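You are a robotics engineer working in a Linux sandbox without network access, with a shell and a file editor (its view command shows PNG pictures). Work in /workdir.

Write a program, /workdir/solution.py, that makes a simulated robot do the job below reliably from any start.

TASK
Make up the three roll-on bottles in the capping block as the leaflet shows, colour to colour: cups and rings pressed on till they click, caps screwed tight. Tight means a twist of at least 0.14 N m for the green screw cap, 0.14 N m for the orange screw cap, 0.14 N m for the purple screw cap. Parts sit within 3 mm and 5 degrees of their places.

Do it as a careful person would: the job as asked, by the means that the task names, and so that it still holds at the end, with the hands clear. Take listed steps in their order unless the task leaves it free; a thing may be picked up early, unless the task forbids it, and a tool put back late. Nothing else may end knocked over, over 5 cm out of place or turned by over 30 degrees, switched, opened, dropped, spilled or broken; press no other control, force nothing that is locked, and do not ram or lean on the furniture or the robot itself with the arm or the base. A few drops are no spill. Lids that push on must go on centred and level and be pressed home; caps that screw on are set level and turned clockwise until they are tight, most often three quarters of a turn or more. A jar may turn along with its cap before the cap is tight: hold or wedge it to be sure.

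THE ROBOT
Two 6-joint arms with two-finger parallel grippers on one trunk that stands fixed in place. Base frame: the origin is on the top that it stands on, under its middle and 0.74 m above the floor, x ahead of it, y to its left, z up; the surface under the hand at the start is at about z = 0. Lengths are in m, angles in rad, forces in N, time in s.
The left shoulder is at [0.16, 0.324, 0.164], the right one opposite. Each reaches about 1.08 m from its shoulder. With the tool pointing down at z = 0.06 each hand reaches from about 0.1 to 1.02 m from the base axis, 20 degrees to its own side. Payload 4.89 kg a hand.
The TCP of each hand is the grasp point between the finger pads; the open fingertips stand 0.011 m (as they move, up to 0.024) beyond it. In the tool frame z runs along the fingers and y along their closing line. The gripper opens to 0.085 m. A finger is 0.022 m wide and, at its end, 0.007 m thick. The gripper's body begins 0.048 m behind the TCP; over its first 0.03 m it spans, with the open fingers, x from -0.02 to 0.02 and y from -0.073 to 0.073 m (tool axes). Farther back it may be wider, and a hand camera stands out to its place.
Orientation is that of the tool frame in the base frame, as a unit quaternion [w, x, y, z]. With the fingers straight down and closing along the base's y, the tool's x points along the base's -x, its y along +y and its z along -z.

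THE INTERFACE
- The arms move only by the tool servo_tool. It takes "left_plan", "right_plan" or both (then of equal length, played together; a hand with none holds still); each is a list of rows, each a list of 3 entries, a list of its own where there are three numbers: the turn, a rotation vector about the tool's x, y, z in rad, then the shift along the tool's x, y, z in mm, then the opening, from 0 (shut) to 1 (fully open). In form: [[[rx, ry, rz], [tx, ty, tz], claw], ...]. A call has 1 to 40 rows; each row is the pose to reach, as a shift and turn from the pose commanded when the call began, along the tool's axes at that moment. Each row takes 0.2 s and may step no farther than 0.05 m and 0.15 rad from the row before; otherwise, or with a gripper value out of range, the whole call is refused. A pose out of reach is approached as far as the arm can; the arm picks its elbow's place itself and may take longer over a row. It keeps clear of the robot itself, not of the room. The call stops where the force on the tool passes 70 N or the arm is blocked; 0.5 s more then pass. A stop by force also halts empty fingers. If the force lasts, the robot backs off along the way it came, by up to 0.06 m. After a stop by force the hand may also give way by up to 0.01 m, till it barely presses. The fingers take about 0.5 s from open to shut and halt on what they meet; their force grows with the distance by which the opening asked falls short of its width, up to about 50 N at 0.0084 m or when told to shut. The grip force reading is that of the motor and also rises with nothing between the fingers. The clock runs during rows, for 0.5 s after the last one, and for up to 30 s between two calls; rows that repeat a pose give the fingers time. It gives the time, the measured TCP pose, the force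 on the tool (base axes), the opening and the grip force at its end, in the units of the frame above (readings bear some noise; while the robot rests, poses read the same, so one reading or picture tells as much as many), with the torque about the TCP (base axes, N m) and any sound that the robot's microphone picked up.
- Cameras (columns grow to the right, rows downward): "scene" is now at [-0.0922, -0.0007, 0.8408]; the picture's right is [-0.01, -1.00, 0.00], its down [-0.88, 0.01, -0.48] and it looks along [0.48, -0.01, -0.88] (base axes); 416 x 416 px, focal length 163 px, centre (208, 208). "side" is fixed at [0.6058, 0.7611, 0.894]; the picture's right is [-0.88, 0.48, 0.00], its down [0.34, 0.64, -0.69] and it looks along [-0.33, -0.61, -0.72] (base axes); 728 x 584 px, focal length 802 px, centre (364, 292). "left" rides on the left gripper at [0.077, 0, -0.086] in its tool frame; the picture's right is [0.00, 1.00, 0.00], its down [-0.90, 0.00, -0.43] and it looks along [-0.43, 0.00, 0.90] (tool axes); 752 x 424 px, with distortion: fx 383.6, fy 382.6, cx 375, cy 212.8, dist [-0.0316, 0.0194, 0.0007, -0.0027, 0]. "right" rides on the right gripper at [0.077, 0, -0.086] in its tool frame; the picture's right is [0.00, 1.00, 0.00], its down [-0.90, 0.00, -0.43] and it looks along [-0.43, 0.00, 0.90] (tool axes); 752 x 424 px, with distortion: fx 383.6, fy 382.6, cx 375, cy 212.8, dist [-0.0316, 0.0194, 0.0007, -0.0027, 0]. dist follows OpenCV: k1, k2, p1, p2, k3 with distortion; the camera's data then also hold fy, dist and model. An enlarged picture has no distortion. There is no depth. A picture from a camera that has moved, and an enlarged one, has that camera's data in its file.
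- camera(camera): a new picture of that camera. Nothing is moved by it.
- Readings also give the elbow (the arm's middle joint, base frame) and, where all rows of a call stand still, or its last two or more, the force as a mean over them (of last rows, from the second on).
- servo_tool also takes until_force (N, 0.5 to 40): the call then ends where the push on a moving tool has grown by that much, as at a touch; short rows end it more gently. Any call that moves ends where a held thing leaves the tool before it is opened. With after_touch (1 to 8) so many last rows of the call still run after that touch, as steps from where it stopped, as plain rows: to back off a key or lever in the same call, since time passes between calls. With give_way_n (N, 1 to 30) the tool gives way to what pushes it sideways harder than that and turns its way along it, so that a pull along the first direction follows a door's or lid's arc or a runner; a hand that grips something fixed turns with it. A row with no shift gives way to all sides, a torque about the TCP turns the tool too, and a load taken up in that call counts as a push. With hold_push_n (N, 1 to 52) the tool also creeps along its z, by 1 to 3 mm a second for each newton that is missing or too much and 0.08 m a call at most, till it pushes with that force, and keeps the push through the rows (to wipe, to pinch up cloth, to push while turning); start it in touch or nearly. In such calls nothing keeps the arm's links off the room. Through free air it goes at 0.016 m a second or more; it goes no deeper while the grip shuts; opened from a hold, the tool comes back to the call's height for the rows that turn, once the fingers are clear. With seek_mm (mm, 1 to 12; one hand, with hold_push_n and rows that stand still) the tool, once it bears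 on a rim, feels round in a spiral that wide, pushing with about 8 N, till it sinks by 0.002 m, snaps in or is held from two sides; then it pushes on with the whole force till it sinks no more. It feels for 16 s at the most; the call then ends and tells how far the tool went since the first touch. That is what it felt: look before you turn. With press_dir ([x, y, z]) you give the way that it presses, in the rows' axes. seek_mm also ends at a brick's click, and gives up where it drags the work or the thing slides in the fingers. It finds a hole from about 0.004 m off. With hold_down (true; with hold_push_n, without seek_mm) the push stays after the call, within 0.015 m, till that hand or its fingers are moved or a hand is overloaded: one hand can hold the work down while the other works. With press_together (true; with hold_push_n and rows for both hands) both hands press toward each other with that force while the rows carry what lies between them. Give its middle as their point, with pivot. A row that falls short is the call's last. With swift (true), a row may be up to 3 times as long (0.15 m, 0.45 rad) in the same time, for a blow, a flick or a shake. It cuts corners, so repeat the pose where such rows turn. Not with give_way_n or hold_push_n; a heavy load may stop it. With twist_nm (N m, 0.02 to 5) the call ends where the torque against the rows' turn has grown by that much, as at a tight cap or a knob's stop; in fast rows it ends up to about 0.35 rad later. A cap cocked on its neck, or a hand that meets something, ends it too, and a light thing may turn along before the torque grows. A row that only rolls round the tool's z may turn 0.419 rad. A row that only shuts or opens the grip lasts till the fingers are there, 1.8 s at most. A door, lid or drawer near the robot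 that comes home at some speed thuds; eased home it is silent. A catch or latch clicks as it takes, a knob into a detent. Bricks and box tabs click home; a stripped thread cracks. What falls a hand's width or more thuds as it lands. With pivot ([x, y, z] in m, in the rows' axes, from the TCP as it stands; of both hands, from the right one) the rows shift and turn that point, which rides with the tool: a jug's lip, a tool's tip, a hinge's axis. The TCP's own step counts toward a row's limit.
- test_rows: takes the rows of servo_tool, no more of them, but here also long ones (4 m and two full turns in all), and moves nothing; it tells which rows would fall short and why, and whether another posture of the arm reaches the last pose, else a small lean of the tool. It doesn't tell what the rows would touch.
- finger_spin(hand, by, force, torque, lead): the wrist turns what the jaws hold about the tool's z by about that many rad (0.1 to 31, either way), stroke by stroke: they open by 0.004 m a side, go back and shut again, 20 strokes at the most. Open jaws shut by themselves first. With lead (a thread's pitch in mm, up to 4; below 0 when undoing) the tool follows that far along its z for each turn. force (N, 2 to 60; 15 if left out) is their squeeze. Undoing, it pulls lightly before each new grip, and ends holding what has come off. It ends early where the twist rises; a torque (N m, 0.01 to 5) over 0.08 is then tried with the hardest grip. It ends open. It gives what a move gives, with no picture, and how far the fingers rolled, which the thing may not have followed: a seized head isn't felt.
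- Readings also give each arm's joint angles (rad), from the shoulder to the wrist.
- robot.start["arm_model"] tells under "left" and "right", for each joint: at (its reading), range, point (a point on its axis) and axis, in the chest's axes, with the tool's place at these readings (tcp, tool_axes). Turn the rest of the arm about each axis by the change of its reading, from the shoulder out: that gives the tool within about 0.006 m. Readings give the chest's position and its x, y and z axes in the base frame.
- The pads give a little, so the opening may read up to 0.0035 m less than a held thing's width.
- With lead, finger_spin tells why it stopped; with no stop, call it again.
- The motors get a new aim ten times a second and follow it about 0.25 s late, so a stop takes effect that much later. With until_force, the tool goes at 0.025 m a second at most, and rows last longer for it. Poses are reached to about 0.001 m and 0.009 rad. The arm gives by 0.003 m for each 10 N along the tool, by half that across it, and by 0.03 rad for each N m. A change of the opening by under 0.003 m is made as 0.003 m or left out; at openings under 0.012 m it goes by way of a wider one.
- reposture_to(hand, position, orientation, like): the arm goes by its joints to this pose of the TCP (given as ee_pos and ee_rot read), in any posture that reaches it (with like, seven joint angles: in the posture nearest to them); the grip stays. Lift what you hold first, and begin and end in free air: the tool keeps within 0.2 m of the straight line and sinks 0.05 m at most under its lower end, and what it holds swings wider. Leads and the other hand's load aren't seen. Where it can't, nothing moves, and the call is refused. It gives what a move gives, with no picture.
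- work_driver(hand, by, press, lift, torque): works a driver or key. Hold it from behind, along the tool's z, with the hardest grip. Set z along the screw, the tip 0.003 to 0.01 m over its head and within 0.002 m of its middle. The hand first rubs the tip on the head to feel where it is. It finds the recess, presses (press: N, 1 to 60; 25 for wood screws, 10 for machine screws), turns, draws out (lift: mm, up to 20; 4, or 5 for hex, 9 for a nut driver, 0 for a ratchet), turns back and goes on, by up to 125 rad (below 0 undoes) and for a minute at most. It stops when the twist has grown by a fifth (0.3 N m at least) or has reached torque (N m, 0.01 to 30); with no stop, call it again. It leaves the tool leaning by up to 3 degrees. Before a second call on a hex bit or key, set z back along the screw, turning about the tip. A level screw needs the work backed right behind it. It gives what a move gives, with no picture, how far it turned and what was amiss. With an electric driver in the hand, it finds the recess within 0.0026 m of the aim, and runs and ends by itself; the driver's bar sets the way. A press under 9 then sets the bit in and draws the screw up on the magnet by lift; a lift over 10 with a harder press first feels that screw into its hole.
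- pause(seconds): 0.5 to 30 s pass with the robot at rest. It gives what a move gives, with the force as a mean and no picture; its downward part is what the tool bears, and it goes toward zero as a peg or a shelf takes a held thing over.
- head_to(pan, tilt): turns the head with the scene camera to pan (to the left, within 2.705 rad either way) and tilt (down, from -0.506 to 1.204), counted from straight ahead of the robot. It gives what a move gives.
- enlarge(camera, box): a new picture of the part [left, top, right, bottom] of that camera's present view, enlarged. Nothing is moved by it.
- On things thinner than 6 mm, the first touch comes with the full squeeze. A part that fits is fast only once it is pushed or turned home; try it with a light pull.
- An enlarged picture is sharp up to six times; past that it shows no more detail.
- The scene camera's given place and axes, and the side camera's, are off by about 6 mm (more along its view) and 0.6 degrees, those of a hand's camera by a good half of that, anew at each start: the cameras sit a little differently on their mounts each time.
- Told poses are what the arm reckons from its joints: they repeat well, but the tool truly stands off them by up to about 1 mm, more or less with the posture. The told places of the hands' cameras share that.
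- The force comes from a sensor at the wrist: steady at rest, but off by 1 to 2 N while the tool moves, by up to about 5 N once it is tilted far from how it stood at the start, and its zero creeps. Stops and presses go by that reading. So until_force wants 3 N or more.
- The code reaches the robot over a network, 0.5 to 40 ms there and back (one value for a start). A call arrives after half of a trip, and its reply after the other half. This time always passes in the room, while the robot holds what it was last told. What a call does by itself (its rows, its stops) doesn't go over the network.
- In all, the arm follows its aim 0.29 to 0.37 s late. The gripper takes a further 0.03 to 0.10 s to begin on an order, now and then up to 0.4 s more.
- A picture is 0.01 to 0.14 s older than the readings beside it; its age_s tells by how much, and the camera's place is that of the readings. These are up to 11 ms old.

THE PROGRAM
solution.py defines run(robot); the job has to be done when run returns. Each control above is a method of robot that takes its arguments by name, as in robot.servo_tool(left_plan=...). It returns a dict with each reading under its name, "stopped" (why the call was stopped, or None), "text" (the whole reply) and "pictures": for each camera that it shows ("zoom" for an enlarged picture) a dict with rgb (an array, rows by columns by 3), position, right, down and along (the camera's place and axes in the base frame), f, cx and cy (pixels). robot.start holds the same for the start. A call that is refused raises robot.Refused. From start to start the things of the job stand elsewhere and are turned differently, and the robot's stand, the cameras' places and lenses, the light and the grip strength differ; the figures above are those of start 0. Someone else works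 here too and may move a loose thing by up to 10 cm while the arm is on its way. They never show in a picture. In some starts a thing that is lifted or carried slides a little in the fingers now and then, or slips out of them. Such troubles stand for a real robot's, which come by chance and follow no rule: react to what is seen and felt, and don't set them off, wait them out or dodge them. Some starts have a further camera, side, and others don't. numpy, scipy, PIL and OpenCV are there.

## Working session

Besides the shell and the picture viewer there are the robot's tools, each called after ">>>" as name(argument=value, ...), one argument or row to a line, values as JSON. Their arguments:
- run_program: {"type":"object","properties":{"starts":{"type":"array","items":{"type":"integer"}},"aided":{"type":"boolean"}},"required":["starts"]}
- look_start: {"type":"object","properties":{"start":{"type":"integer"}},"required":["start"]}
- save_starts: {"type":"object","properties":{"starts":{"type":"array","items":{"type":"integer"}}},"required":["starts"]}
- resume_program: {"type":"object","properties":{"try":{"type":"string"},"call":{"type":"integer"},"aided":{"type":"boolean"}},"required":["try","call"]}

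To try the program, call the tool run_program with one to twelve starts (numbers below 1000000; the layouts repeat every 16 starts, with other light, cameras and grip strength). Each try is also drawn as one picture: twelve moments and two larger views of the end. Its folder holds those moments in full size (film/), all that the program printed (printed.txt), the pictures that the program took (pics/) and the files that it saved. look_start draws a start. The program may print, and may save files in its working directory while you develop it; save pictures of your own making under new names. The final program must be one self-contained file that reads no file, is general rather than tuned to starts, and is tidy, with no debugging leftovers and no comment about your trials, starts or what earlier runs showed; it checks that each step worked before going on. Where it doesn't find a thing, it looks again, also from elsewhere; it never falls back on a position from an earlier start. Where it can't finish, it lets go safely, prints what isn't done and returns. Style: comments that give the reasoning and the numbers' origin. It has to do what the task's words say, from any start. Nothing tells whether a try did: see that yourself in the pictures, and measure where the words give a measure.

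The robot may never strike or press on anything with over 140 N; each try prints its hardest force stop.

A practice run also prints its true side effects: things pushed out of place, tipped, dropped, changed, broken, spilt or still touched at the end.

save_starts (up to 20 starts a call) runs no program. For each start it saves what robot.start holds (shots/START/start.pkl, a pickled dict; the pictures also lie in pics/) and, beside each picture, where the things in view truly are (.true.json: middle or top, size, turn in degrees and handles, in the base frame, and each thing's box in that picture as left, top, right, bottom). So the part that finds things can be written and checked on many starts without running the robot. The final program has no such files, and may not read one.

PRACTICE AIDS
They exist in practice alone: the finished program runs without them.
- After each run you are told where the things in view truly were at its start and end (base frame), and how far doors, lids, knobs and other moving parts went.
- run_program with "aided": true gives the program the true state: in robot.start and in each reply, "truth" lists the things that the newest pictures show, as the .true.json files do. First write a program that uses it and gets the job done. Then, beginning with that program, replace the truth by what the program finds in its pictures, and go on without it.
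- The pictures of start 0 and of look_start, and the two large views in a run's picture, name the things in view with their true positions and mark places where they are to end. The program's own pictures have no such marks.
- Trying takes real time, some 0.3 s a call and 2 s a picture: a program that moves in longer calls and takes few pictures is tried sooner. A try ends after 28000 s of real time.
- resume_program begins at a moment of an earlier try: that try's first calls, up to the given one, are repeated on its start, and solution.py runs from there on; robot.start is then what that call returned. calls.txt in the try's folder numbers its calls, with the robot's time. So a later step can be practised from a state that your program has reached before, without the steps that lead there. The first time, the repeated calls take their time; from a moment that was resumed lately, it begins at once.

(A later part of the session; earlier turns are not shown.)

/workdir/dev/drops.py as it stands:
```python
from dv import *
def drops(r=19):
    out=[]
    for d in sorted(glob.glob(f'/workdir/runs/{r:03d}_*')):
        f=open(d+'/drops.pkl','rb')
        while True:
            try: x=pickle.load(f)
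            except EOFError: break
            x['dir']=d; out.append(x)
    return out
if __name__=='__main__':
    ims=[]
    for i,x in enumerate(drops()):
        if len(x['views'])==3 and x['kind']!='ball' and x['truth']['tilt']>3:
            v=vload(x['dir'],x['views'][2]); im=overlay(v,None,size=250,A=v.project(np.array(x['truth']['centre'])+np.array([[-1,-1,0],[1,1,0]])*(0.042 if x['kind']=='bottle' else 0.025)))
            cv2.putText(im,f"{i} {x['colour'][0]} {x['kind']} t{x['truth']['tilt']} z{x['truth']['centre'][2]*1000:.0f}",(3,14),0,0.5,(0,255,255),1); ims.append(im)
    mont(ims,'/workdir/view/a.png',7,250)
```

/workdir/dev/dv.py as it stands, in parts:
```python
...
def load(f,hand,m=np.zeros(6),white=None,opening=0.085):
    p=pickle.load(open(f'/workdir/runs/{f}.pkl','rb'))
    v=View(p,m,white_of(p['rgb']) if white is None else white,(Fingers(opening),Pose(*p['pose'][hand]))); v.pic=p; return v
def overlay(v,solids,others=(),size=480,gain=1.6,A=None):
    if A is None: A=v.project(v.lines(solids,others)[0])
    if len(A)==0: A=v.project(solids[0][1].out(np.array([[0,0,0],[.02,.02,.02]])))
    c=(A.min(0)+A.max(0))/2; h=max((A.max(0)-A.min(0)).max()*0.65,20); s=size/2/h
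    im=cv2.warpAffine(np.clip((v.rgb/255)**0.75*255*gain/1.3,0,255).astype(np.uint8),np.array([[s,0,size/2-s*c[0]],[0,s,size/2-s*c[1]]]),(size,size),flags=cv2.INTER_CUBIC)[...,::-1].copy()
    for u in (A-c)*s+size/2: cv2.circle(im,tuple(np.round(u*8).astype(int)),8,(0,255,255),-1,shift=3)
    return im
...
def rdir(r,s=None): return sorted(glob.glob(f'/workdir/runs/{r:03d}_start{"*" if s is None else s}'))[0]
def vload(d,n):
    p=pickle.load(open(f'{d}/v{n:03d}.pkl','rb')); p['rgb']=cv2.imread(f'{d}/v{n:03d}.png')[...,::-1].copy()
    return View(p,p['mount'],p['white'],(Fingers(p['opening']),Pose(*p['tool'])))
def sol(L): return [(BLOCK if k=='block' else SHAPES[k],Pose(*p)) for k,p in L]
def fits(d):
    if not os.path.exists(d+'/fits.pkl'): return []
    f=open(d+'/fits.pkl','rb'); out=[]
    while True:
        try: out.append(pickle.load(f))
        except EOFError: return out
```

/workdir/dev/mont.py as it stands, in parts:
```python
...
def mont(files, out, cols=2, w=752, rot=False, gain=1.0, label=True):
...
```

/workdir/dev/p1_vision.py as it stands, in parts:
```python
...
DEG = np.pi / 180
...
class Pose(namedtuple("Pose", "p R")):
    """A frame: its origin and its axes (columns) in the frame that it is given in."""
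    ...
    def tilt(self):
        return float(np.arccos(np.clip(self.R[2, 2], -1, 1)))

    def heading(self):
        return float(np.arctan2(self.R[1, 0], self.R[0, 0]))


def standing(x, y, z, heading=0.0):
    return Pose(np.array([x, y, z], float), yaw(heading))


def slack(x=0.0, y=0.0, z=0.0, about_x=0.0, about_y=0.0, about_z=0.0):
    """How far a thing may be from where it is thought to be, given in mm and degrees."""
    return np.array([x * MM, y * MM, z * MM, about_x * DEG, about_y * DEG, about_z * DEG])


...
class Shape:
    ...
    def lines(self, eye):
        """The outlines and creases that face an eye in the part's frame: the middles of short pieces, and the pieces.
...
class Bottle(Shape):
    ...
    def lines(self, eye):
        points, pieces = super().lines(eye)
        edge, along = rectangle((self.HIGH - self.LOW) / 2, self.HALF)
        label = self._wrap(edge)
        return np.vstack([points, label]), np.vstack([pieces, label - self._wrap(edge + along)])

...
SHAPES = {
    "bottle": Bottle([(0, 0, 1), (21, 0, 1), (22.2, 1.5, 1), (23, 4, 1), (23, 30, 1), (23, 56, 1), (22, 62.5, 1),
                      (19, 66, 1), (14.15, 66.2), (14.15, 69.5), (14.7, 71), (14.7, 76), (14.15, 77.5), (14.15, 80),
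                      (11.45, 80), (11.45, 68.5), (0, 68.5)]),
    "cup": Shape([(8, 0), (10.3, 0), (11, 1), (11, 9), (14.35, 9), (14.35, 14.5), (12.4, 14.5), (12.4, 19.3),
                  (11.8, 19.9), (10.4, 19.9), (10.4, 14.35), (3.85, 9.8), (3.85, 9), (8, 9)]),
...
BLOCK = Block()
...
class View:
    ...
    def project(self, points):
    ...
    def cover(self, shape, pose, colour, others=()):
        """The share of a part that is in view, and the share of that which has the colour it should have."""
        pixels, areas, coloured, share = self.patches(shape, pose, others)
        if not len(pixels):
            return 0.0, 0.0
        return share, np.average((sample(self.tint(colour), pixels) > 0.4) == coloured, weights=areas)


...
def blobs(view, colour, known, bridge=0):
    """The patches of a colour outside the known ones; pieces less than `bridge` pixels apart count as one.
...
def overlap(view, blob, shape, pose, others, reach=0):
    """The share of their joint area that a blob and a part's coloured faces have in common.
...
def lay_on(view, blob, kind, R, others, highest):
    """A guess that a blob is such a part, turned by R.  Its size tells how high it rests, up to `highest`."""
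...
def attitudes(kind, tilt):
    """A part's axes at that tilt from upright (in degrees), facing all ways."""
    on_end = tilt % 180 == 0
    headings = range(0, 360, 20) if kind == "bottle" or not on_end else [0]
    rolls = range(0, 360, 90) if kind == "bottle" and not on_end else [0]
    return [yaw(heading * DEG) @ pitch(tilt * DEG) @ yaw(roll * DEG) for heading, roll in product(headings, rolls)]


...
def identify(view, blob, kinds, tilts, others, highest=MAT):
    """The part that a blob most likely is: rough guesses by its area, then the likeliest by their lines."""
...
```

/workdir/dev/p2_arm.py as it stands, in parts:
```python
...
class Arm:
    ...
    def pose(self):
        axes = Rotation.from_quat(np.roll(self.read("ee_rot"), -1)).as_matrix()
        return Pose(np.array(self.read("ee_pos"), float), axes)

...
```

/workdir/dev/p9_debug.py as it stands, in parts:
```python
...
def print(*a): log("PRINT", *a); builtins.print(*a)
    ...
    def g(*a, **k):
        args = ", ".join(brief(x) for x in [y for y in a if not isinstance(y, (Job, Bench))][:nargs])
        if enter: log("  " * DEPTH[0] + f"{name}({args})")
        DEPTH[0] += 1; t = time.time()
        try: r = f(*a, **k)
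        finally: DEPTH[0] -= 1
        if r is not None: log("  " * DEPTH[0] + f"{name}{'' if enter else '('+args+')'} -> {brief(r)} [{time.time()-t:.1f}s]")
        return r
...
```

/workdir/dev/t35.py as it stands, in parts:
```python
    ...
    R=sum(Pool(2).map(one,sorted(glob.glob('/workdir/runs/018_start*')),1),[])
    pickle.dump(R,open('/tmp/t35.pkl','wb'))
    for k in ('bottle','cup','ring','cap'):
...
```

>>> run_program(
  starts=[38,39,41,44,35,42],
  aided=true,
)

```text
start 38: the program ran to its end; ended at 806 s after 380 calls; force stops 0; side effects: none; picture: runs/020_start38/film.png
truly, at the start (base frame, m): green roll-on bottle middle [0.414, 0.251, 0.048], turned -87.0 degrees; orange roll-on bottle middle [0.408, 0.166, 0.048], turned -106.0 degrees; roller ball middle [0.245, 0.265, 0.022], turned 175.0 degrees; purple roll-on bottle middle [0.421, 0.336, 0.048], turned -91.0 degrees; roller ball middle [0.238, 0.18, 0.022], turned 175.0 degrees; green ball cup middle [0.323, 0.173, 0.018], turned -95.0 degrees; green snap ring middle [0.303, -0.418, 0.014], turned -94.0 degrees; green screw cap middle [0.419, -0.34, 0.03], turned -94.0 degrees; orange ball cup middle [0.337, 0.343, 0.018], turned -95.0 degrees; orange snap ring middle [0.315, -0.248, 0.014], turned -94.0 degrees; orange screw cap middle [0.413, -0.425, 0.03], turned -94.0 degrees; purple ball cup middle [0.33, 0.258, 0.018], turned -95.0 degrees; purple snap ring middle [0.309, -0.333, 0.014], turned -94.0 degrees; purple screw cap middle [0.424, -0.255, 0.03], turned -94.0 degrees; leaflet middle [0.614, 0.033, 0.133], turned -90.0 degrees; capping block middle [0.345, -0.05, 0.018], turned -90.0 degrees
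truly, at the end (base frame, m): green roll-on bottle middle [0.345, 0.027, 0.054], turned -90.0 degrees; roller ball middle [0.345, 0.027, 0.105], turned 167.0 degrees; orange roll-on bottle middle [0.345, -0.05, 0.054], turned -90.0 degrees; roller ball middle [0.345, -0.05, 0.105], turned -173.0 degrees; purple roll-on bottle middle [0.345, -0.128, 0.054], turned -90.0 degrees; roller ball middle [0.345, -0.128, 0.105], turned 178.0 degrees; green ball cup middle [0.345, 0.027, 0.095], turned -95.0 degrees; green snap ring middle [0.345, 0.027, 0.105], turned -168.0 degrees; green screw cap middle [0.345, 0.027, 0.102], turned -152.0 degrees; orange ball cup middle [0.345, -0.05, 0.095], turned -95.0 degrees; orange snap ring middle [0.345, -0.05, 0.105], turned -93.0 degrees; orange screw cap middle [0.345, -0.05, 0.102], turned -168.0 degrees; purple ball cup middle [0.345, -0.128, 0.095], turned -94.0 degrees; purple snap ring middle [0.345, -0.128, 0.105], turned -139.0 degrees; purple screw cap middle [0.345, -0.128, 0.102], turned -93.0 degrees; capping block middle [0.345, -0.05, 0.018], turned -90.0 degrees
green: done
orange: done
purple: done

start 39: the program ran to its end; ended at 852 s after 389 calls; force stops 0; side effects: none; picture: runs/020_start39/film.png
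truly, at the start (base frame, m): green roll-on bottle middle [0.449, 0.291, 0.048], turned -81.0 degrees; roller ball middle [0.277, 0.373, 0.022], turned -179.0 degrees; orange roll-on bottle middle [0.45, 0.206, 0.048], turned -100.0 degrees; roller ball middle [0.279, 0.288, 0.022], turned -179.0 degrees; purple roll-on bottle middle [0.447, 0.376, 0.048], turned -85.0 degrees; roller ball middle [0.28, 0.203, 0.022], turned -179.0 degrees; green ball cup middle [0.365, 0.204, 0.018], turned -89.0 degrees; green snap ring middle [0.328, -0.431, 0.014], turned -85.0 degrees; green screw cap middle [0.43, -0.337, 0.03], turned -85.0 degrees; orange ball cup middle [0.362, 0.374, 0.018], turned -89.0 degrees; orange snap ring middle [0.313, -0.262, 0.014], turned -85.0 degrees; orange screw cap middle [0.437, -0.422, 0.03], turned -85.0 degrees; purple ball cup middle [0.364, 0.289, 0.018], turned -89.0 degrees; purple snap ring middle [0.32, -0.347, 0.014], turned -85.0 degrees; purple screw cap middle [0.422, -0.252, 0.03], turned -85.0 degrees; leaflet middle [0.61, 0.025, 0.133], turned -90.0 degrees
truly, at the end (base frame, m): green roll-on bottle middle [0.345, 0.028, 0.054], turned -90.0 degrees; roller ball middle [0.345, 0.028, 0.105], turned -173.0 degrees; orange roll-on bottle middle [0.345, -0.05, 0.054], turned -90.0 degrees; roller ball middle [0.345, -0.05, 0.105], turned 161.0 degrees; purple roll-on bottle middle [0.345, -0.128, 0.054], turned -90.0 degrees; roller ball middle [0.345, -0.128, 0.105], turned -145.0 degrees; green ball cup middle [0.345, 0.028, 0.095], turned -88.0 degrees; green snap ring middle [0.345, 0.028, 0.105], turned -166.0 degrees; green screw cap middle [0.345, 0.028, 0.102], turned -166.0 degrees; orange ball cup middle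 [0.345, -0.05, 0.095], turned -89.0 degrees; orange snap ring middle [0.345, -0.05, 0.105], turned -84.0 degrees; orange screw cap middle [0.345, -0.05, 0.102], turned -166.0 degrees; purple ball cup middle [0.345, -0.128, 0.095], turned -90.0 degrees; purple snap ring middle [0.345, -0.128, 0.105], turned -146.0 degrees; purple screw cap middle [0.345, -0.128, 0.102], turned -84.0 degrees; capping block middle [0.345, -0.05, 0.018], turned -90.0 degrees
green: done
orange: done
purple: done

start 41: the program ran to its end; ended at 894 s after 426 calls; force stops 0; side effects: none; picture: runs/020_start41/film.png
truly, at the start (base frame, m): green roll-on bottle middle [0.391, 0.295, 0.048], turned -68.0 degrees; roller ball middle [0.206, 0.336, 0.022], turned -166.0 degrees; orange roll-on bottle middle [0.412, 0.213, 0.048], turned -87.0 degrees; roller ball middle [0.227, 0.253, 0.022], turned -166.0 degrees; purple roll-on bottle middle [0.37, 0.378, 0.048], turned -72.0 degrees; roller ball middle [0.248, 0.171, 0.022], turned -166.0 degrees; green ball cup middle [0.33, 0.192, 0.018], turned -76.0 degrees; green snap ring middle [0.302, -0.428, 0.014], turned -94.0 degrees; green screw cap middle [0.418, -0.35, 0.03], turned -94.0 degrees; orange ball cup middle [0.288, 0.357, 0.018], turned -76.0 degrees; orange snap ring middle [0.314, -0.258, 0.014], turned -94.0 degrees; orange screw cap middle [0.412, -0.435, 0.03], turned -94.0 degrees; purple ball cup middle [0.309, 0.274, 0.018], turned -76.0 degrees; purple screw cap middle [0.423, -0.265, 0.03], turned -94.0 degrees; capping block middle [0.345, -0.05, 0.018], turned -90.0 degrees; leaflet middle [0.608, 0.035, 0.133], turned -88.0 degrees
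truly, at the end (base frame, m): green roll-on bottle middle [0.345, 0.028, 0.054], turned -90.0 degrees; roller ball middle [0.345, 0.028, 0.105], turned -133.0 degrees; orange roll-on bottle middle [0.345, -0.05, 0.054], turned -90.0 degrees; roller ball middle [0.345, -0.05, 0.105], turned -161.0 degrees; purple roll-on bottle middle [0.345, -0.129, 0.054], turned -90.0 degrees; roller ball middle [0.345, -0.129, 0.105], turned -168.0 degrees; green ball cup middle [0.345, 0.028, 0.095], turned -76.0 degrees; green snap ring middle [0.345, 0.028, 0.105], turned 176.0 degrees; green screw cap middle [0.345, 0.028, 0.102], turned -147.0 degrees; orange ball cup middle [0.345, -0.05, 0.095], turned -76.0 degrees; orange screw cap middle [0.345, -0.05, 0.102], turned -163.0 degrees; purple ball cup middle [0.345, -0.129, 0.095], turned -75.0 degrees; purple screw cap middle [0.345, -0.129, 0.102], turned -95.0 degrees; capping block middle [0.345, -0.05, 0.018], turned -90.0 degrees; parts board middle [0.309, 0.275, 0.007], turned -76.0 degrees; parts board middle [0.368, -0.347, 0.004], turned -94.0 degrees
orange bottle: the left hand was stopped on its way
purple cap: it has been moved
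green: done
orange: done
purple: done

start 44: the program ran to its end; ended at 812 s after 383 calls; force stops 0; side effects: none; picture: runs/020_start44/film.png
truly, at the start (base frame, m): green roll-on bottle middle [0.422, 0.271, 0.048], turned -85.0 degrees; roller ball middle [0.257, 0.364, 0.022], turned 177.0 degrees; orange roll-on bottle middle [0.418, 0.186, 0.048], turned -104.0 degrees; roller ball middle [0.253, 0.28, 0.022], turned 177.0 degrees; purple roll-on bottle middle [0.427, 0.356, 0.048], turned -89.0 degrees; roller ball middle [0.248, 0.195, 0.022], turned 177.0 degrees; green ball cup middle [0.333, 0.19, 0.018], turned -93.0 degrees; green snap ring middle [0.36, -0.437, 0.014], turned -86.0 degrees; green screw cap middle [0.463, -0.344, 0.03], turned -86.0 degrees; orange ball cup middle [0.342, 0.36, 0.018], turned -93.0 degrees; orange snap ring middle [0.347, -0.267, 0.014], turned -86.0 degrees; orange screw cap middle [0.469, -0.428, 0.03], turned -86.0 degrees; purple ball cup middle [0.338, 0.275, 0.018], turned -93.0 degrees; purple snap ring middle [0.353, -0.352, 0.014], turned -86.0 degrees; purple screw cap middle [0.457, -0.259, 0.03], turned -86.0 degrees; leaflet middle [0.608, 0.032, 0.133], turned -91.0 degrees
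truly, at the end (base frame, m): green roll-on bottle middle [0.345, 0.028, 0.054], turned -90.0 degrees; roller ball middle [0.345, 0.028, 0.105], turned 178.0 degrees; orange roll-on bottle middle [0.345, -0.05, 0.054], turned -90.0 degrees; roller ball middle [0.345, -0.05, 0.105], turned 178.0 degrees; purple roll-on bottle middle [0.345, -0.129, 0.054], turned -90.0 degrees; roller ball middle [0.345, -0.129, 0.105], turned -180.0 degrees; green ball cup middle [0.345, 0.028, 0.095], turned -93.0 degrees; green snap ring middle [0.345, 0.028, 0.105], turned -161.0 degrees; green screw cap middle [0.345, 0.028, 0.102], turned -176.0 degrees; orange ball cup middle [0.345, -0.05, 0.095], turned -93.0 degrees; orange snap ring middle [0.345, -0.05, 0.105], turned -85.0 degrees; orange screw cap middle [0.345, -0.05, 0.102], turned -172.0 degrees; purple ball cup middle [0.345, -0.129, 0.095], turned -93.0 degrees; purple snap ring middle [0.345, -0.129, 0.105], turned -146.0 degrees; purple screw cap middle [0.345, -0.129, 0.102], turned -75.0 degrees; capping block middle [0.345, -0.05, 0.018], turned -90.0 degrees
green: done
orange: done
purple: done

start 35: the program ran to its end; ended at 837 s after 415 calls; force stops 0; side effects: none; picture: runs/020_start35/film.png
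truly, at the start (base frame, m): green roll-on bottle middle [0.413, 0.321, 0.048], turned -82.0 degrees; roller ball middle [0.243, 0.407, 0.022], turned 180.0 degrees; orange roll-on bottle middle [0.412, 0.236, 0.048], turned -101.0 degrees; roller ball middle [0.243, 0.322, 0.022], turned 180.0 degrees; purple roll-on bottle middle [0.413, 0.406, 0.048], turned -86.0 degrees; roller ball middle [0.243, 0.237, 0.022], turned 180.0 degrees; green ball cup middle [0.328, 0.237, 0.018], turned -90.0 degrees; green snap ring middle [0.281, -0.398, 0.014], turned -82.0 degrees; green screw cap middle [0.378, -0.299, 0.03], turned -82.0 degrees; orange ball cup middle [0.328, 0.407, 0.018], turned -90.0 degrees; orange snap ring middle [0.257, -0.23, 0.014], turned -82.0 degrees; orange screw cap middle [0.39, -0.383, 0.03], turned -82.0 degrees; purple ball cup middle [0.328, 0.322, 0.018], turned -90.0 degrees; purple snap ring middle [0.269, -0.314, 0.014], turned -82.0 degrees; purple screw cap middle [0.366, -0.214, 0.03], turned -82.0 degrees; leaflet middle [0.586, 0.203, 0.133], turned -94.0 degrees
truly, at the end (base frame, m): green roll-on bottle middle [0.345, 0.077, 0.054], turned -91.0 degrees; roller ball middle [0.345, 0.077, 0.105], turned -178.0 degrees; orange roll-on bottle middle [0.345, 0.0, 0.054], turned -90.0 degrees; roller ball middle [0.345, 0.0, 0.105], turned -98.0 degrees; purple roll-on bottle middle [0.345, -0.078, 0.054], turned -90.0 degrees; green ball cup middle [0.345, 0.077, 0.095], turned -91.0 degrees; green snap ring middle [0.345, 0.077, 0.105], turned -158.0 degrees; green screw cap middle [0.345, 0.077, 0.102], turned -139.0 degrees; orange ball cup middle [0.345, 0.0, 0.095], turned -85.0 degrees; orange snap ring middle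 [0.345, 0.0, 0.105], turned -81.0 degrees; orange screw cap middle [0.345, 0.0, 0.102], turned -157.0 degrees; purple ball cup middle [0.345, -0.078, 0.095], turned -90.0 degrees; purple snap ring middle [0.345, -0.078, 0.105], turned -157.0 degrees; purple screw cap middle [0.345, -0.078, 0.102], turned -75.0 degrees; capping block middle [0.345, 0.0, 0.018], turned -90.0 degrees; parts board middle [0.328, 0.322, 0.007], turned -90.0 degrees
orange cup: it isn't where it was
green: done
orange: done
purple: done

start 42: the program ran to its end; ended at 862 s after 398 calls; force stops 0; side effects: none; picture: runs/020_start42/film.png
truly, at the start (base frame, m): green roll-on bottle middle [0.442, 0.172, 0.048], turned -85.0 degrees; roller ball middle [0.277, 0.266, 0.022], turned 177.0 degrees; orange roll-on bottle middle [0.438, 0.087, 0.048], turned -104.0 degrees; roller ball middle [0.273, 0.181, 0.022], turned 177.0 degrees; purple roll-on bottle middle [0.447, 0.257, 0.048], turned -89.0 degrees; roller ball middle [0.268, 0.096, 0.022], turned 177.0 degrees; green ball cup middle [0.353, 0.092, 0.018], turned -93.0 degrees; green snap ring middle [0.28, -0.468, 0.014], turned -87.0 degrees; green screw cap middle [0.385, -0.377, 0.03], turned -87.0 degrees; orange ball cup middle [0.362, 0.261, 0.018], turned -93.0 degrees; orange snap ring middle [0.27, -0.299, 0.014], turned -87.0 degrees; orange screw cap middle [0.39, -0.462, 0.03], turned -87.0 degrees; purple ball cup middle [0.357, 0.176, 0.018], turned -93.0 degrees; purple snap ring middle [0.275, -0.383, 0.014], turned -87.0 degrees; purple screw cap middle [0.38, -0.293, 0.03], turned -87.0 degrees; parts board middle [0.357, 0.176, 0.007], turned -93.0 degrees
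truly, at the end (base frame, m): green roll-on bottle middle [0.345, -0.022, 0.054], turned -90.0 degrees; roller ball middle [0.345, -0.022, 0.105], turned 172.0 degrees; orange roll-on bottle middle [0.345, -0.099, 0.054], turned -90.0 degrees; roller ball middle [0.345, -0.099, 0.105], turned -160.0 degrees; purple roll-on bottle middle [0.345, -0.177, 0.054], turned -90.0 degrees; roller ball middle [0.345, -0.177, 0.105], turned -175.0 degrees; green ball cup middle [0.345, -0.022, 0.095], turned -94.0 degrees; green snap ring middle [0.345, -0.022, 0.105], turned -163.0 degrees; green screw cap middle [0.345, -0.022, 0.102], turned -145.0 degrees; orange ball cup middle [0.345, -0.099, 0.095], turned -93.0 degrees; orange snap ring middle [0.345, -0.099, 0.105], turned -79.0 degrees; orange screw cap middle [0.345, -0.099, 0.102], turned -161.0 degrees; purple ball cup middle [0.345, -0.177, 0.095], turned -94.0 degrees; purple snap ring middle [0.345, -0.177, 0.105], turned -132.0 degrees; purple screw cap middle [0.345, -0.177, 0.102], turned -85.0 degrees; capping block middle [0.345, -0.1, 0.018], turned -90.0 degrees
green bottle: the left hand was stopped on its way
purple ring: the right hand was stopped on its way
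green: done
orange: done
purple: done
```

```bash
cd /workdir && cp solution.py keep/v020.py; cat /tmp/t36.txt /tmp/t34.txt /tmp/t35.txt; for s in 41 42 35; do echo "== $s"; grep -B3 -A0 "PRINT .*: \(the\|it\)" runs/020_start$s/log.txt | grep -v truth | cut -c1-260; done
```

```text
7 [262. 145.  18.] | 1.0 e[ 0.  0. -2.] false 1.00 | 1.0 e[-1. -0.  2.] false 1.00
8 [279. 171.  18.] | 1.0 e[ 1. -0. -3.] false 1.00 | 1.0 e[-0. -1.  2.] false 1.00
14 [346.  29. 140.] | None eNone false 0.99 | None eNone false 0.55
15 [345. -50.  89.] | None eNone false 0.49 | None eNone false 0.56
16 [345. -50.  89.] | None eNone false 1.00 | None eNone false 0.48
27 [273.  77.  10.] | 0.99 e[ 1.  0. -4.] false 1.00 | 1.0 e[0. 1. 1.] false 0.61
28 [337. -14.  24.] | 0.9 e[-1.  1. 14.] false 0.72 | None eNone false 0.91
29 [293. 168.  10.] | 0.72 e[ 0.  1. -2.] false 0.75 | 0.53 e[-7. -2. 15.] false 1.00
41 [383.  59.  46.] | 0.59 e[-0. -7. -2.] false 0.67 | 0.89 e[-1.  0.  1.] false 0.42
42 [468. -46.  10.] | None eNone false 0.55 | 0.45 e[-3.  4.  3.] false 0.53
49 [499. 155.  10.] | 0.87 e[ 1. -1. -2.] false 1.00 | 1.0 e[-1.  0.  1.] false 0.62
50 [499. 155.  10.] | None eNone false 0.97 | 1.0 e[-1. -0.  1.] false 0.52
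51 [ 340. -129.  106.] | None eNone false 0.62 | None eNone false 0.47
58 [345.  27. 106.] | None eNone false 0.99 | None eNone false 0.61
59 [245. 209.  18.] | 1.0 e[ 1. -0. -4.] false 1.00 | 1.0 e[-1. -0.  2.] false 0.98
60 [ 345. -128.   89.] | None eNone false 0.94 | None eNone false 0.53
67 [357. 124.  10.] | 0.81 e[-0.  1. -1.] false 0.99 | 0.98 e[-1.  0.  2.] false 0.52
68 [266. 218.  18.] | 1.0 e[ 0.  0. -3.] false 1.00 | 1.0 e[-0.  0.  2.] false 1.00
69 [273. 197.  18.] | 1.0 e[-6. 22. -4.] false 0.56 | 1.0 e[-1.  0.  2.] false 0.39
76 [271. 154.  18.] | 1.0 e[-0. -0. -4.] false 1.00 | 1.0 e[-1. -0.  1.] false 1.00
78 [ 344. -129.   89.] | None eNone false 0.55 | None eNone false 0.44
bottle 35 near [0.34 0.42 0.65] far-near max 0.28 displaced: agree [0.44 0.53 0.65] err [ 0.21  0.6   6.7  13.26] t 5.5
cup 28 near [0.48 0.5  0.54] far-near max 0.01 displaced: agree [0.47 0.5  0.54] err [0.16 0.25 0.31 0.6 ] t 3.7
ball 28 near [0.8  0.85 0.89] far-near max 0.0 displaced: agree [0.8  0.85 0.89] err [0.02 0.03 0.06 0.08] t 2.0
ring 28 near [0.78 0.79 0.87] far-near max 0.0 displaced: agree [0.78 0.79 0.87] err [0.01 0.09 0.16 0.19] t 2.4
cap 28 near [0.77 0.79 0.88] far-near max 0.04 displaced: agree [0.77 0.79 0.86] err [0.09 1.91 3.53 4.28] t 3.4
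== 41
      #52 l t=106/134 n=5 [412.6 213.8  96.1] h=3 l=-0 j7=0.25 F=[-0.2, 0.2, -0.5] Tz=-0.01 op=45.2 g=13.4  
  set_in(left, orange)
    #53 l t=108/136 n=14 [368.3  39.2 139.6] h=1 l=-0 j7=0.64 F=[0.0, 0.4, 0.5] Tz=0.0 op=41.6 g=0.1  {'stopped': 'stopped in row 8 (left hand): the held thing left the tool; the commanded pose is now the measured one', 'stopped in row 8 (left hand)': 'the hel
PRINT orange bottle: the left hand was stopped on its way
--
      GONE <purple cap [ 424.1 -265.3    8. ] h=0.0 lean=[0. 0.] mid=[ 424.1 -265.3   30. ] tilt=0 s=0.83>
      NEW <purple cap [ 363.4 -288.7    7.8] h=-0.0 lean=[-0. -0.] mid=[ 363.4 -288.7   29.8] tilt=0 s=0.92 ?>
      take_in 6.8s
PRINT purple cap: it has been moved
== 42
      #69 l t=137/170 n=5 [441.4 172.4  96.3] h=5 l=0 j7=0.36 F=[-0.4, 0.1, -0.9] Tz=-0.01 op=44.8 g=17.2  
  set_in(left, green)
    #70 l t=139/172 n=12 [391.1  71.1 134.1] h=3 l=0 j7=0.57 F=[0.4, 0.4, 0.2] Tz=-0.02 op=41.4 g=0.1  {'stopped': 'stopped in row 6 (left hand): the held thing left the tool; the commanded pose is now the measured one', 'stopped in row 6 (left hand)': 'the he
PRINT green bottle: the left hand was stopped on its way
--
    #269 r t=561/706 n=4 [ 344.5 -178.2  146.2] h=-0 l=-0 j7=0.34 F=[0.9, -0.6, 0.4] Tz=0.02 op=18.5 g=0.1  
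    #270 r t=564/712 n=18 [ 346.2 -177.5  136.2] h=-0 l=-0 j7=0.34 F=[0.3, -1.3, 6.8] Tz=0.02 op=10.0 g=8.4 {'until_force': 36} {'stopped': "stopped in row 15 (right hand): the force on the tool changed by as much as was asked; the commanded pose now lies on t
    #271 r t=565/713 n=5 [ 343.7 -177.9  152.2] h=-0 l=0 j7=0.34 F=[0.4, 0.2, -0.4] Tz=0.01 op=19.2 g=0.0  {'stopped': 'stopped in row 2 (right hand): the held thing left the tool; the commanded pose is now the measured one', 'stopped in row 2 (right hand)': '
PRINT purple ring: the right hand was stopped on its way
== 35
        find view104 ['cup'] -> fit([328.2 406.3   8.5] h=0.0 lean=[-0.  0.] agree=0.00) moved [-0.1 -0.2 -0.3] [0.8s]
PRINT orange cup: it isn't where it was
```

```bash
cd /workdir && for s in 41 42; do echo "== $s"; grep -A46 "PRINT .* bottle: the" runs/020_start$s/log.txt | grep -E "truth.*bottle|NEW|GONE|recognise|examine|pick|take\(|set_down|in_place|choose" | cut -c1-200; done; echo; grep -B8 -A32 "PRINT purple ring" runs/020_start42/log.txt | grep -v "truth [^p]" | cut -c1-200; cat /tmp/t35.txt
```

```text
== 41
  recognise view57 orange ['bottle'] -> [<orange bottle [390.3 126.1  -0.1] h=3.1 lean=[-0. -0.] mid=[390.3 126.1  39.9] tilt=0 s=1.40>] [29.9s]
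  NEW <orange bottle [390.3 126.1  -0.1] h=3.1 lean=[-0. -0.] mid=[390.3 126.1  39.9] tilt=0 s=1.40 ?>
  in_place(left, bottle, orange)
      #59    truth green roll-on bottle [0.391, 0.295, 0.048] yaw -68.0 tilt 0 z [0.008, 0.088]
      #59    truth orange roll-on bottle [0.39, 0.125, 0.04] yaw -87.0 tilt 0 z [0.0, 0.08]
      #59    truth purple roll-on bottle [0.344, -0.128, 0.054] yaw -90.0 tilt 0 z [0.014, 0.094]
  in_place -> False [11.3s]
  pick(bottle, orange)
    search(<function Job.pick.<locals>.<lambda> at 0x7f080d1f5260>)
    examine(left, <orange bottle [390.3 126.1  -0.1] h=3.1 lean=[-0. -0.] mid=[390.3 126.1  39.9] tilt=0 s=1.40 ?>)
      choose_grasp(left, <white ball [390.3 126.1  39.9] h=0.0 lean=[0. 0.] mid=[390.3 126.1  49.9] tilt=0 s=1.00>)
      choose_grasp -> R(h=-0,lean=0) [5.9s]
      recognise view62 orange ['bottle'] -> [<orange bottle [390.6 125.7  -0.5] h=2.7 lean=[-0.  0.] mid=[390.6 125.7  39.5] tilt=0 s=1.42>] [29.1s]
      NEW <orange bottle [390.6 125.7  -0.5] h=2.7 lean=[-0.  0.] mid=[390.6 125.7  39.5] tilt=0 s=1.42 ?>
      #63    truth green roll-on bottle [0.391, 0.295, 0.048] yaw -68.0 tilt 0 z [0.008, 0.088]
== 42
  recognise view74 green ['bottle'] -> [<green bottle [434.9 160.3   8.4] h=4.2 lean=[-0. -0.] mid=[434.9 160.3  48.4] tilt=0 s=1.10>] [32.7s]
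  NEW <green bottle [434.9 160.3   8.4] h=4.2 lean=[-0. -0.] mid=[434.9 160.3  48.4] tilt=0 s=1.10 ?>
  in_place(left, bottle, green)
      #76    truth green roll-on bottle [0.436, 0.16, 0.048] yaw -86.0 tilt 0 z [0.008, 0.088]
      #76    truth orange roll-on bottle [0.345, -0.1, 0.054] yaw -90.0 tilt 0 z [0.014, 0.094]
      #76    truth purple roll-on bottle [0.345, -0.178, 0.054] yaw -90.0 tilt 0 z [0.014, 0.094]
  in_place -> False [11.2s]
  pick(bottle, green)
    search(<function Job.pick.<locals>.<lambda> at 0x7f0be7eae0c0>)
    examine(left, <green bottle [434.9 160.3   8.4] h=4.2 lean=[-0. -0.] mid=[434.9 160.3  48.4] tilt=0 s=1.10 ?>)
      choose_grasp(left, <white ball [434.9 160.3  48.4] h=0.0 lean=[0. 0.] mid=[434.9 160.3  58.4] tilt=0 s=1.00>)
      choose_grasp -> R(h=-0,lean=0) [6.8s]
      recognise view79 green ['bottle'] -> [<green bottle [434.9 160.4   8.4] h=3.8 lean=[-0. -0.] mid=[434.9 160.4  48.4] tilt=0 s=1.36>] [37.5s]
      NEW <green bottle [434.9 160.4   8.4] h=3.8 lean=[-0. -0.] mid=[434.9 160.4  48.4] tilt=0 s=1.36 ?>
      #80    truth green roll-on bottle [0.436, 0.16, 0.048] yaw -86.0 tilt 0 z [0.008, 0.088]

      see_stack -> True [1.2s]
      find view268 ['ring'] -> fit([ 345.2 -177.7  100.6] h=0.4 lean=[0.2 0. ] agree=0.76) moved [ 0.6  0.1 -0.8] [0.4s]
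    inspect -> 0.0001698 [3.1s]
  in_place -> True [3.1s]
  press(right, ring, purple)
    #269 r t=561/706 n=4 [ 344.5 -178.2  146.2] h=-0 l=-0 j7=0.34 F=[0.9, -0.6, 0.4] Tz=0.02 op=18.5 g=0.1  
    #270 r t=564/712 n=18 [ 346.2 -177.5  136.2] h=-0 l=-0 j7=0.34 F=[0.3, -1.3, 6.8] Tz=0.02 op=10.0 g=8.4 {'until_force': 36} {'stopped': "stopped in row 15 (right hand): the force on the tool chang
    #271 r t=565/713 n=5 [ 343.7 -177.9  152.2] h=-0 l=0 j7=0.34 F=[0.4, 0.2, -0.4] Tz=0.01 op=19.2 g=0.0  {'stopped': 'stopped in row 2 (right hand): the held thing left the tool; the commanded pose 
PRINT purple ring: the right hand was stopped on its way
regroup()
  #272 r t=567/713 n=3 [ 344.  -178.1  151.8] h=-0 l=0 j7=0.34 F=[0.3, -0.2, -0.5] Tz=0.02 op=28.9 g=0.1  
  #273 r t=568/714 n=4 [ 343.1 -178.1  202.3] h=-0 l=0 j7=0.34 F=[0.6, -0.1, -0.3] Tz=0.0 op=29.2 g=0.0  
  #274 camera right
  take_in 0.0s
fit_part(ring, purple)
  in_place(right, ring, purple)
    inspect(right, purple)
      #275 r t=570/716 n=7 [ 344.5 -177.1  165.5] h=-0 l=-0 j7=0.34 F=[0.4, -0.5, 0.3] Tz=0.02 op=28.9 g=0.0  
      #276 enlarge right
      #276    truth purple roll-on bottle [0.346, -0.177, 0.054] yaw -89.0 tilt 0 z [0.014, 0.094]
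      #276    truth purple ball cup [0.346, -0.177, 0.095] yaw -93.0 tilt 0 z [0.085, 0.105]
      #276    truth purple snap ring [0.346, -0.177, 0.105] yaw -131.0 tilt 0 z [0.1, 0.111]
      #276    truth purple screw cap [0.38, -0.293, 0.03] yaw -87.0 tilt 0 z [0.008, 0.052]
      see_stack(view276, purple, [])
        find view276 ['bottle', 'cup', 'ball', 'ring'] -> fit([ 345.5 -177.4   14.2] h=0.3 lean=[-0.  0.] agree=0.46) moved [ 0.9  0.4 -0.2] [2.1s]
      see_stack -> True [2.1s]
      find view276 ['ring'] -> fit([ 345.8 -177.4  100.1] h=0.3 lean=[0.  0.4] agree=0.62) moved [ 0.3 -0.  -1.1] [0.4s]
bottle 32 score [1.24 1.3  1.48] tilt [0. 0. 0. 0.] err [0.17 0.23 0.24 0.29] head [  0.15   0.15 179.89] t 82.4
cup 29 score [0.82 1.32 1.51] tilt [0. 0. 0. 0.] err [0.06 0.06 0.07 1.63] head [0. 0. 0.] t 20.8
ring 28 score [1.22 1.29 1.42] tilt [0.45 0.47 0.49 0.5 ] err [0.21 0.22 0.28 0.31] head [0. 0. 0.] t 11.2
cap 28 score [0.65 0.74 0.84] tilt [ 0.   14.79 14.83 15.96] err [1.13 8.74 8.77 9.43] head [0. 0. 0.] t 14.1
```

```bash
cd /workdir/dev && python - <<'E'
from drops import *
D=drops(); ims=[]
for i in (28,29,41,42,50,67):
    x=D[i]; c=np.array(x['truth']['centre'])
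    for n in x['views'][:3]:
        v=vload(x['dir'],n); im=overlay(v,None,size=200,gain=1.3,A=v.project(c+np.array([[-1,-1,0],[1,1,0]])*0.025)); cv2.putText(im,f'{i}',(3,14),0,.5,(0,255,255),1); ims.append(im)
R=pickle.load(open('/tmp/t35.pkl','rb'))
for r in R:
    if r[4]>90 or r[2]>5:
        d=glob.glob('/workdir/runs/018*'+r[6])[0]; v=vload(d,r[7]); print(r)
        f=[f for f in fits(d) if f['n']==r[7]][0]; ims.append(overlay(v,sol(f['solids']),sol(f['others']),size=200))
mont(ims,'/workdir/view/a.png',9,200)
E
cd /workdir; grep -h -A3 "press(" runs/020_*/log.txt | grep "until_force': 36" | sed -E 's/.*n=[0-9]+ (\[[^]]*\]).*F=(\[[^]]*\]).*op=([0-9.]+) g=([0-9.]+).*/\1 \2 \3 \4/' | awk '{printf "%s | ", $0; if (NR%3==0) print ""}' | tr -s ' '; grep -h -A1 "see_held(" runs/020_*/log.txt | grep find | sed -E "s/.*\['(\w+)'\].*agree=([0-9.]+)\) moved (\[[^]]*\]).*/\1 \2 \3/" | tr -d '[]' | awk '{m=sqrt($3*$3+$4*$4+$5*$5); if (m>1.5) print}'
```

```text
[344.8 -78.5 129.2] [-0.8, 0.0, 3.5] 13.9 0.0 | [344.6 -1.7 129.1] [0.2, 0.3, 2.8] 15.5 0.1 | [345.5 77.3 129.1] [-0.2, -0.4, 2.7] 16.1 0.2 | 
[345.6 78.2 134.8] [-0.4, -0.6, 3.7] 18.3 0.6 | [344.1 -0.1 134.7] [0.3, 0.4, 3.8] 18.3 0.2 | [345.2 -76.9 134.8] [0.1, -0.2, 4.2] 16.7 0.1 | 
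[ 345.3 -129.4 129.3] [-0.4, 0.9, 2.4] 15.7 0.0 | [345.8 -50.9 129.4] [-0.4, -0.7, 2.4] 15.7 1.0 | [345.5 26.6 129.4] [-0.8, 0.0, 2.1] 15.7 0.0 | 
[347.7 28.4 135.4] [-1.4, -0.9, 3.3] 18.5 0.3 | [346. -50.3 135.1] [-1.1, -1.0, 2.9] 18.5 0.9 | [ 346. -127.6 135.1] [-1.1, 0.0, 3.0] 18.5 1.0 | 
[ 343.9 -129.1 128.1] [-1.1, 1.3, 2.4] 16.0 0.5 | [344.3 -50.2 128.1] [-0.5, 0.8, 2.1] 16.0 0.4 | [344.8 27. 128.2] [0.0, 1.7, 3.2] 16.0 0.5 | 
[345. 28. 134.8] [-0.1, -1.6, 2.9] 18.4 0.3 | [345.3 -49.3 133.9] [-0.7, 0.1, 3.5] 21.2 0.1 | [ 344.1 -127.9 134.9] [-0.5, -1.3, 2.4] 18.4 1.2 | 
[ 346.7 -128.8 129.9] [-0.4, 0.2, 3.9] 15.6 0.1 | [347.5 -50.9 129.9] [0.0, 0.3, 0.7] 15.6 0.0 | [346.5 27.4 129.9] [0.3, 0.1, 4.0] 15.6 0.3 | 
[346.6 27.8 134.7] [-1.0, 0.1, 5.5] 15.6 0.1 | [346. -48.9 134.6] [-1.1, -0.5, 6.7] 15.6 0.2 | [ 345.7 -128.1 134.5] [0.2, -0.1, 4.8] 18.4 0.2 | 
[ 344.5 -178.3 129.3] [0.2, 0.6, 3.3] 15.5 0.2 | [ 345.3 -100.4 129.4] [0.2, -0.5, 2.5] 15.5 0.3 | [345.1 -22. 129.1] [0.4, 0.1, 3.5] 15.5 0.1 | 
[346. -21.8 135. ] [0.6, -0.1, 2.0] 18.5 0.3 | [346.3 -99.9 135. ] [0.6, -0.4, 3.3] 18.1 0.1 | [ 346.2 -177.5 136.2] [0.3, -1.3, 6.8] 10.0 8.4 | 
[ 346.4 -128.4 129.3] [-0.8, 0.7, 3.6] 15.5 0.0 | [346.3 -50.3 129.3] [-0.1, 0.3, 3.0] 15.5 0.5 | [346.7 27.4 129.3] [-0.3, 0.4, 2.9] 15.5 0.0 | 
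[345.8 27.9 135.4] [-0.1, -1.0, 3.9] 16.0 1.8 | [344.5 -49.9 134.1] [0.0, 0.0, -0.1] 26.0 1.2 | [ 345. -128.4 134.9] [-0.2, -0.6, 3.2] 18.5 0.4 | 
bottle 0.62 -0.2  0.1 -3.6
cap 0.92 -2.   0.2 -2.7
cap 0.96  2.   0.1 -0.5
ball 0.96 0.8 0.4 2.1
ring 0.90  1.4  0.3 -0.6Traceback (most recent call last):
  File "<stdin>", line 10, in <module>
IndexError: list index out of range
```

View /workdir/view/a.png

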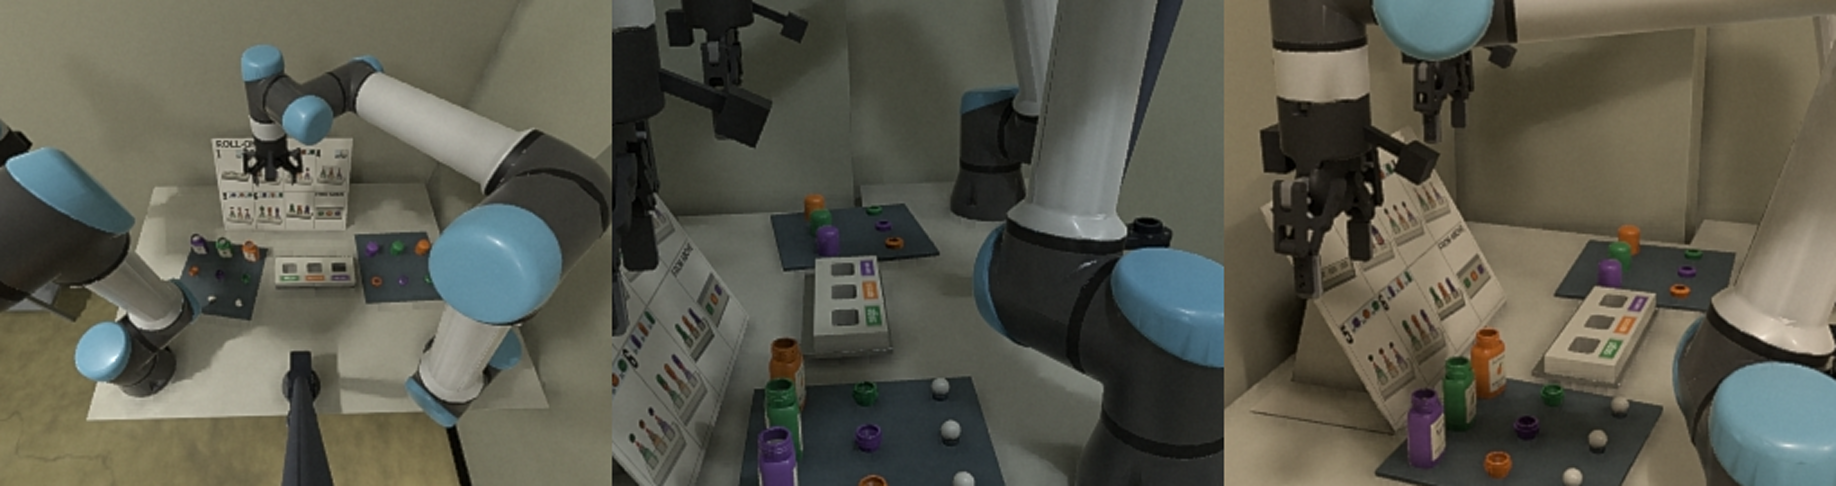

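```bash
cd /workdir/dev && python - <<'E'
from drops import *
D=drops(); ims=[]
for i in (28,29,41,42,50,67):
    x=D[i]; c=np.array(x['truth']['centre'])
    for n in x['views'][1:3]:
        v=vload(x['dir'],n); im=overlay(v,None,size=200,gain=1.3,A=v.project(c+np.array([[-1,-1,0],[1,1,0]])*0.025)); cv2.putText(im,f'{i}',(3,14),0,.5,(0,255,255),1); ims.append(im)
R=pickle.load(open('/tmp/t35.pkl','rb'))
for r in R:
    if r[4]>90 or r[2]>5:
        d=[g for g in glob.glob('/workdir/runs/018*') if g.endswith(r[6])][0]; v=vload(d,r[7]); print(r)
        f=[f for f in fits(d) if f['n']==r[7]][0]; ims.append(overlay(v,sol(f['solids']),sol(f['others']),size=200))
mont(ims,'/workdir/view/a.png',8,200)
E
```

```text
('cap', np.float64(0.9008281308362783), 14.825805196178562, np.float64(8.741854271818656), 0.0, 4.461920261383057, '8_start4', 261)
('bottle', np.float64(1.2372375003777427), 1.7075472925031877e-06, np.float64(0.021251107316777207), 179.88546735781208, 20.33481526374817, '8_start5', 46)
('cap', np.float64(0.8703275962021225), 15.95536201686561, np.float64(9.431470686108975), 0.0, 8.719825744628906, '8_start5', 297)
('cap', np.float64(0.8639556020268955), 14.794926548032642, np.float64(8.771498620641239), 0.0, 5.331725120544434, '8_start8', 316)
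```

View /workdir/view/a.png

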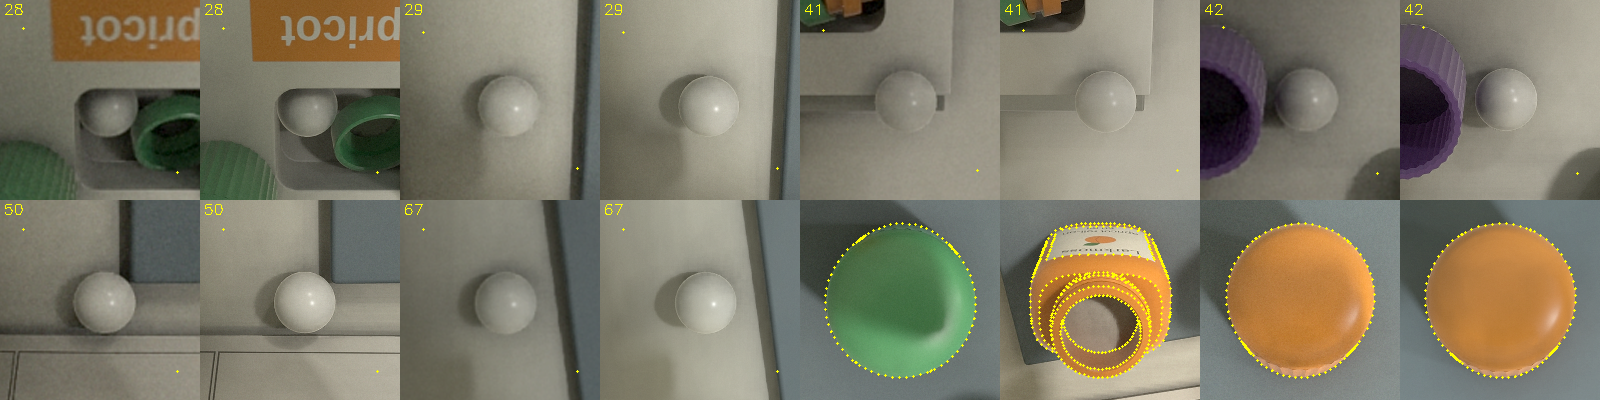

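```bash
cd /workdir/dev && cat > t37.py <<'E'
from drops import *
import p1_vision as PV
_f=PV.find
def spy(v,S,*a):
    r=_f(v,S,*a); P,T=v.lines([(S[0][0],r.pose)],a[1]); L=np.linalg.norm(v.project(P+T)-v.project(P),axis=1).sum()/np.sqrt(4*np.pi*b.area)
    u=overlap(v,b,S[0][0],r.pose,a[1])[0]
    print('   guess t%.0f h%.0f -> t%.0f h%.0f a%.2f iou%.2f l%.2f s%.2f'%(S[0][1].tilt()/DEG,S[0][1].heading()/DEG,r.pose.tilt()/DEG,r.pose.heading()/DEG,r.agree,u,L,r.agree*u*L**.5)); return r
PV.find=spy
for s,n,k,c in ((5,46,'bottle','orange'),(4,261,'cap','green'),(5,297,'cap','orange')):
    d=rdir(18,s); v=vload(d,n); f=[f for f in fits(d) if f['n']==n][0]; O=sol(f['others'])
    b=max(blobs(v,c,np.zeros(v.rgb.shape[:2],np.uint8)),key=lambda b:b.area); print(k,Pose(*f['solids'][0][1]).heading()/DEG)
    identify(v,b,[k],[0,30] if k=='cap' else [0],O,.012)
    if k=='bottle': print([round(lay_on(v,b,k,R,O,.012).score,2) for R in attitudes(k,0)])
D=drops()
for i in (27,28,29,41,42,49,50,67):
    x=D[i]; c=np.array(x['truth']['centre']); v=vload(x['dir'],x['views'][2]); O=[(SHAPES[k],Pose(*p)) for k,c_,p in x['things']]+[(BLOCK,Pose(*x['block']))]
    r=_f(v,[(SHAPES['ball'],standing(*(c+[.001,-.002,-.006])))],slack(2,2,4),O); print(i,round(r.agree,2),round(v.cover(SHAPES['ball'],r.pose,'white',O)[1],2),(r.pose.p-c)*1000+[0,0,10])
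E
python t37.py
```

```text
bottle -9.215728740637745
   guess t0 h-20 -> t0 h-17 a0.55 iou0.90 l5.19 s1.13
   guess t0 h160 -> t0 h171 a0.80 iou0.73 l4.48 s1.24
[np.float64(0.86), np.float64(0.74), np.float64(0.66), np.float64(0.58), np.float64(0.53), np.float64(0.56), np.float64(0.65), np.float64(0.72), np.float64(0.75), np.float64(0.74), np.float64(0.72), np.float64(0.66), np.float64(0.58), np.float64(0.54), np.float64(0.57), np.float64(0.66), np.float64(0.75), np.float64(0.87)]
cap 2.6122020761813384e-12
   guess t0 h0 -> t0 h0 a0.88 iou0.94 l1.04 s0.84
   guess t30 h-120 -> t15 h-120 a0.91 iou0.98 l1.03 s0.90
   guess t30 h40 -> t6 h39 a0.63 iou0.86 l1.08 s0.56
cap 3.725662278037085e-13
   guess t0 h0 -> t0 h-0 a0.88 iou0.97 l1.02 s0.87
   guess t30 h60 -> t16 h60 a0.90 iou0.96 l1.00 s0.87
   guess t30 h-140 -> t7 h-141 a0.64 iou0.89 l1.06 s0.59
27 1.0 1.0 [-0.1   1.21  1.61]
28 0.0 1.0 [ 1. -2.  4.]
29 0.95 1.0 [-0.04  1.25  1.45]
41 0.85 1.0 [-1.51  0.26  1.28]
42 0.87 0.99 [-2.11  0.53  1.86]
49 1.0 1.0 [-1.3  -0.01  1.15]
50 1.0 1.0 [-1.26 -0.04  1.26]
67 0.97 1.0 [-1.26  0.24  1.65]
```

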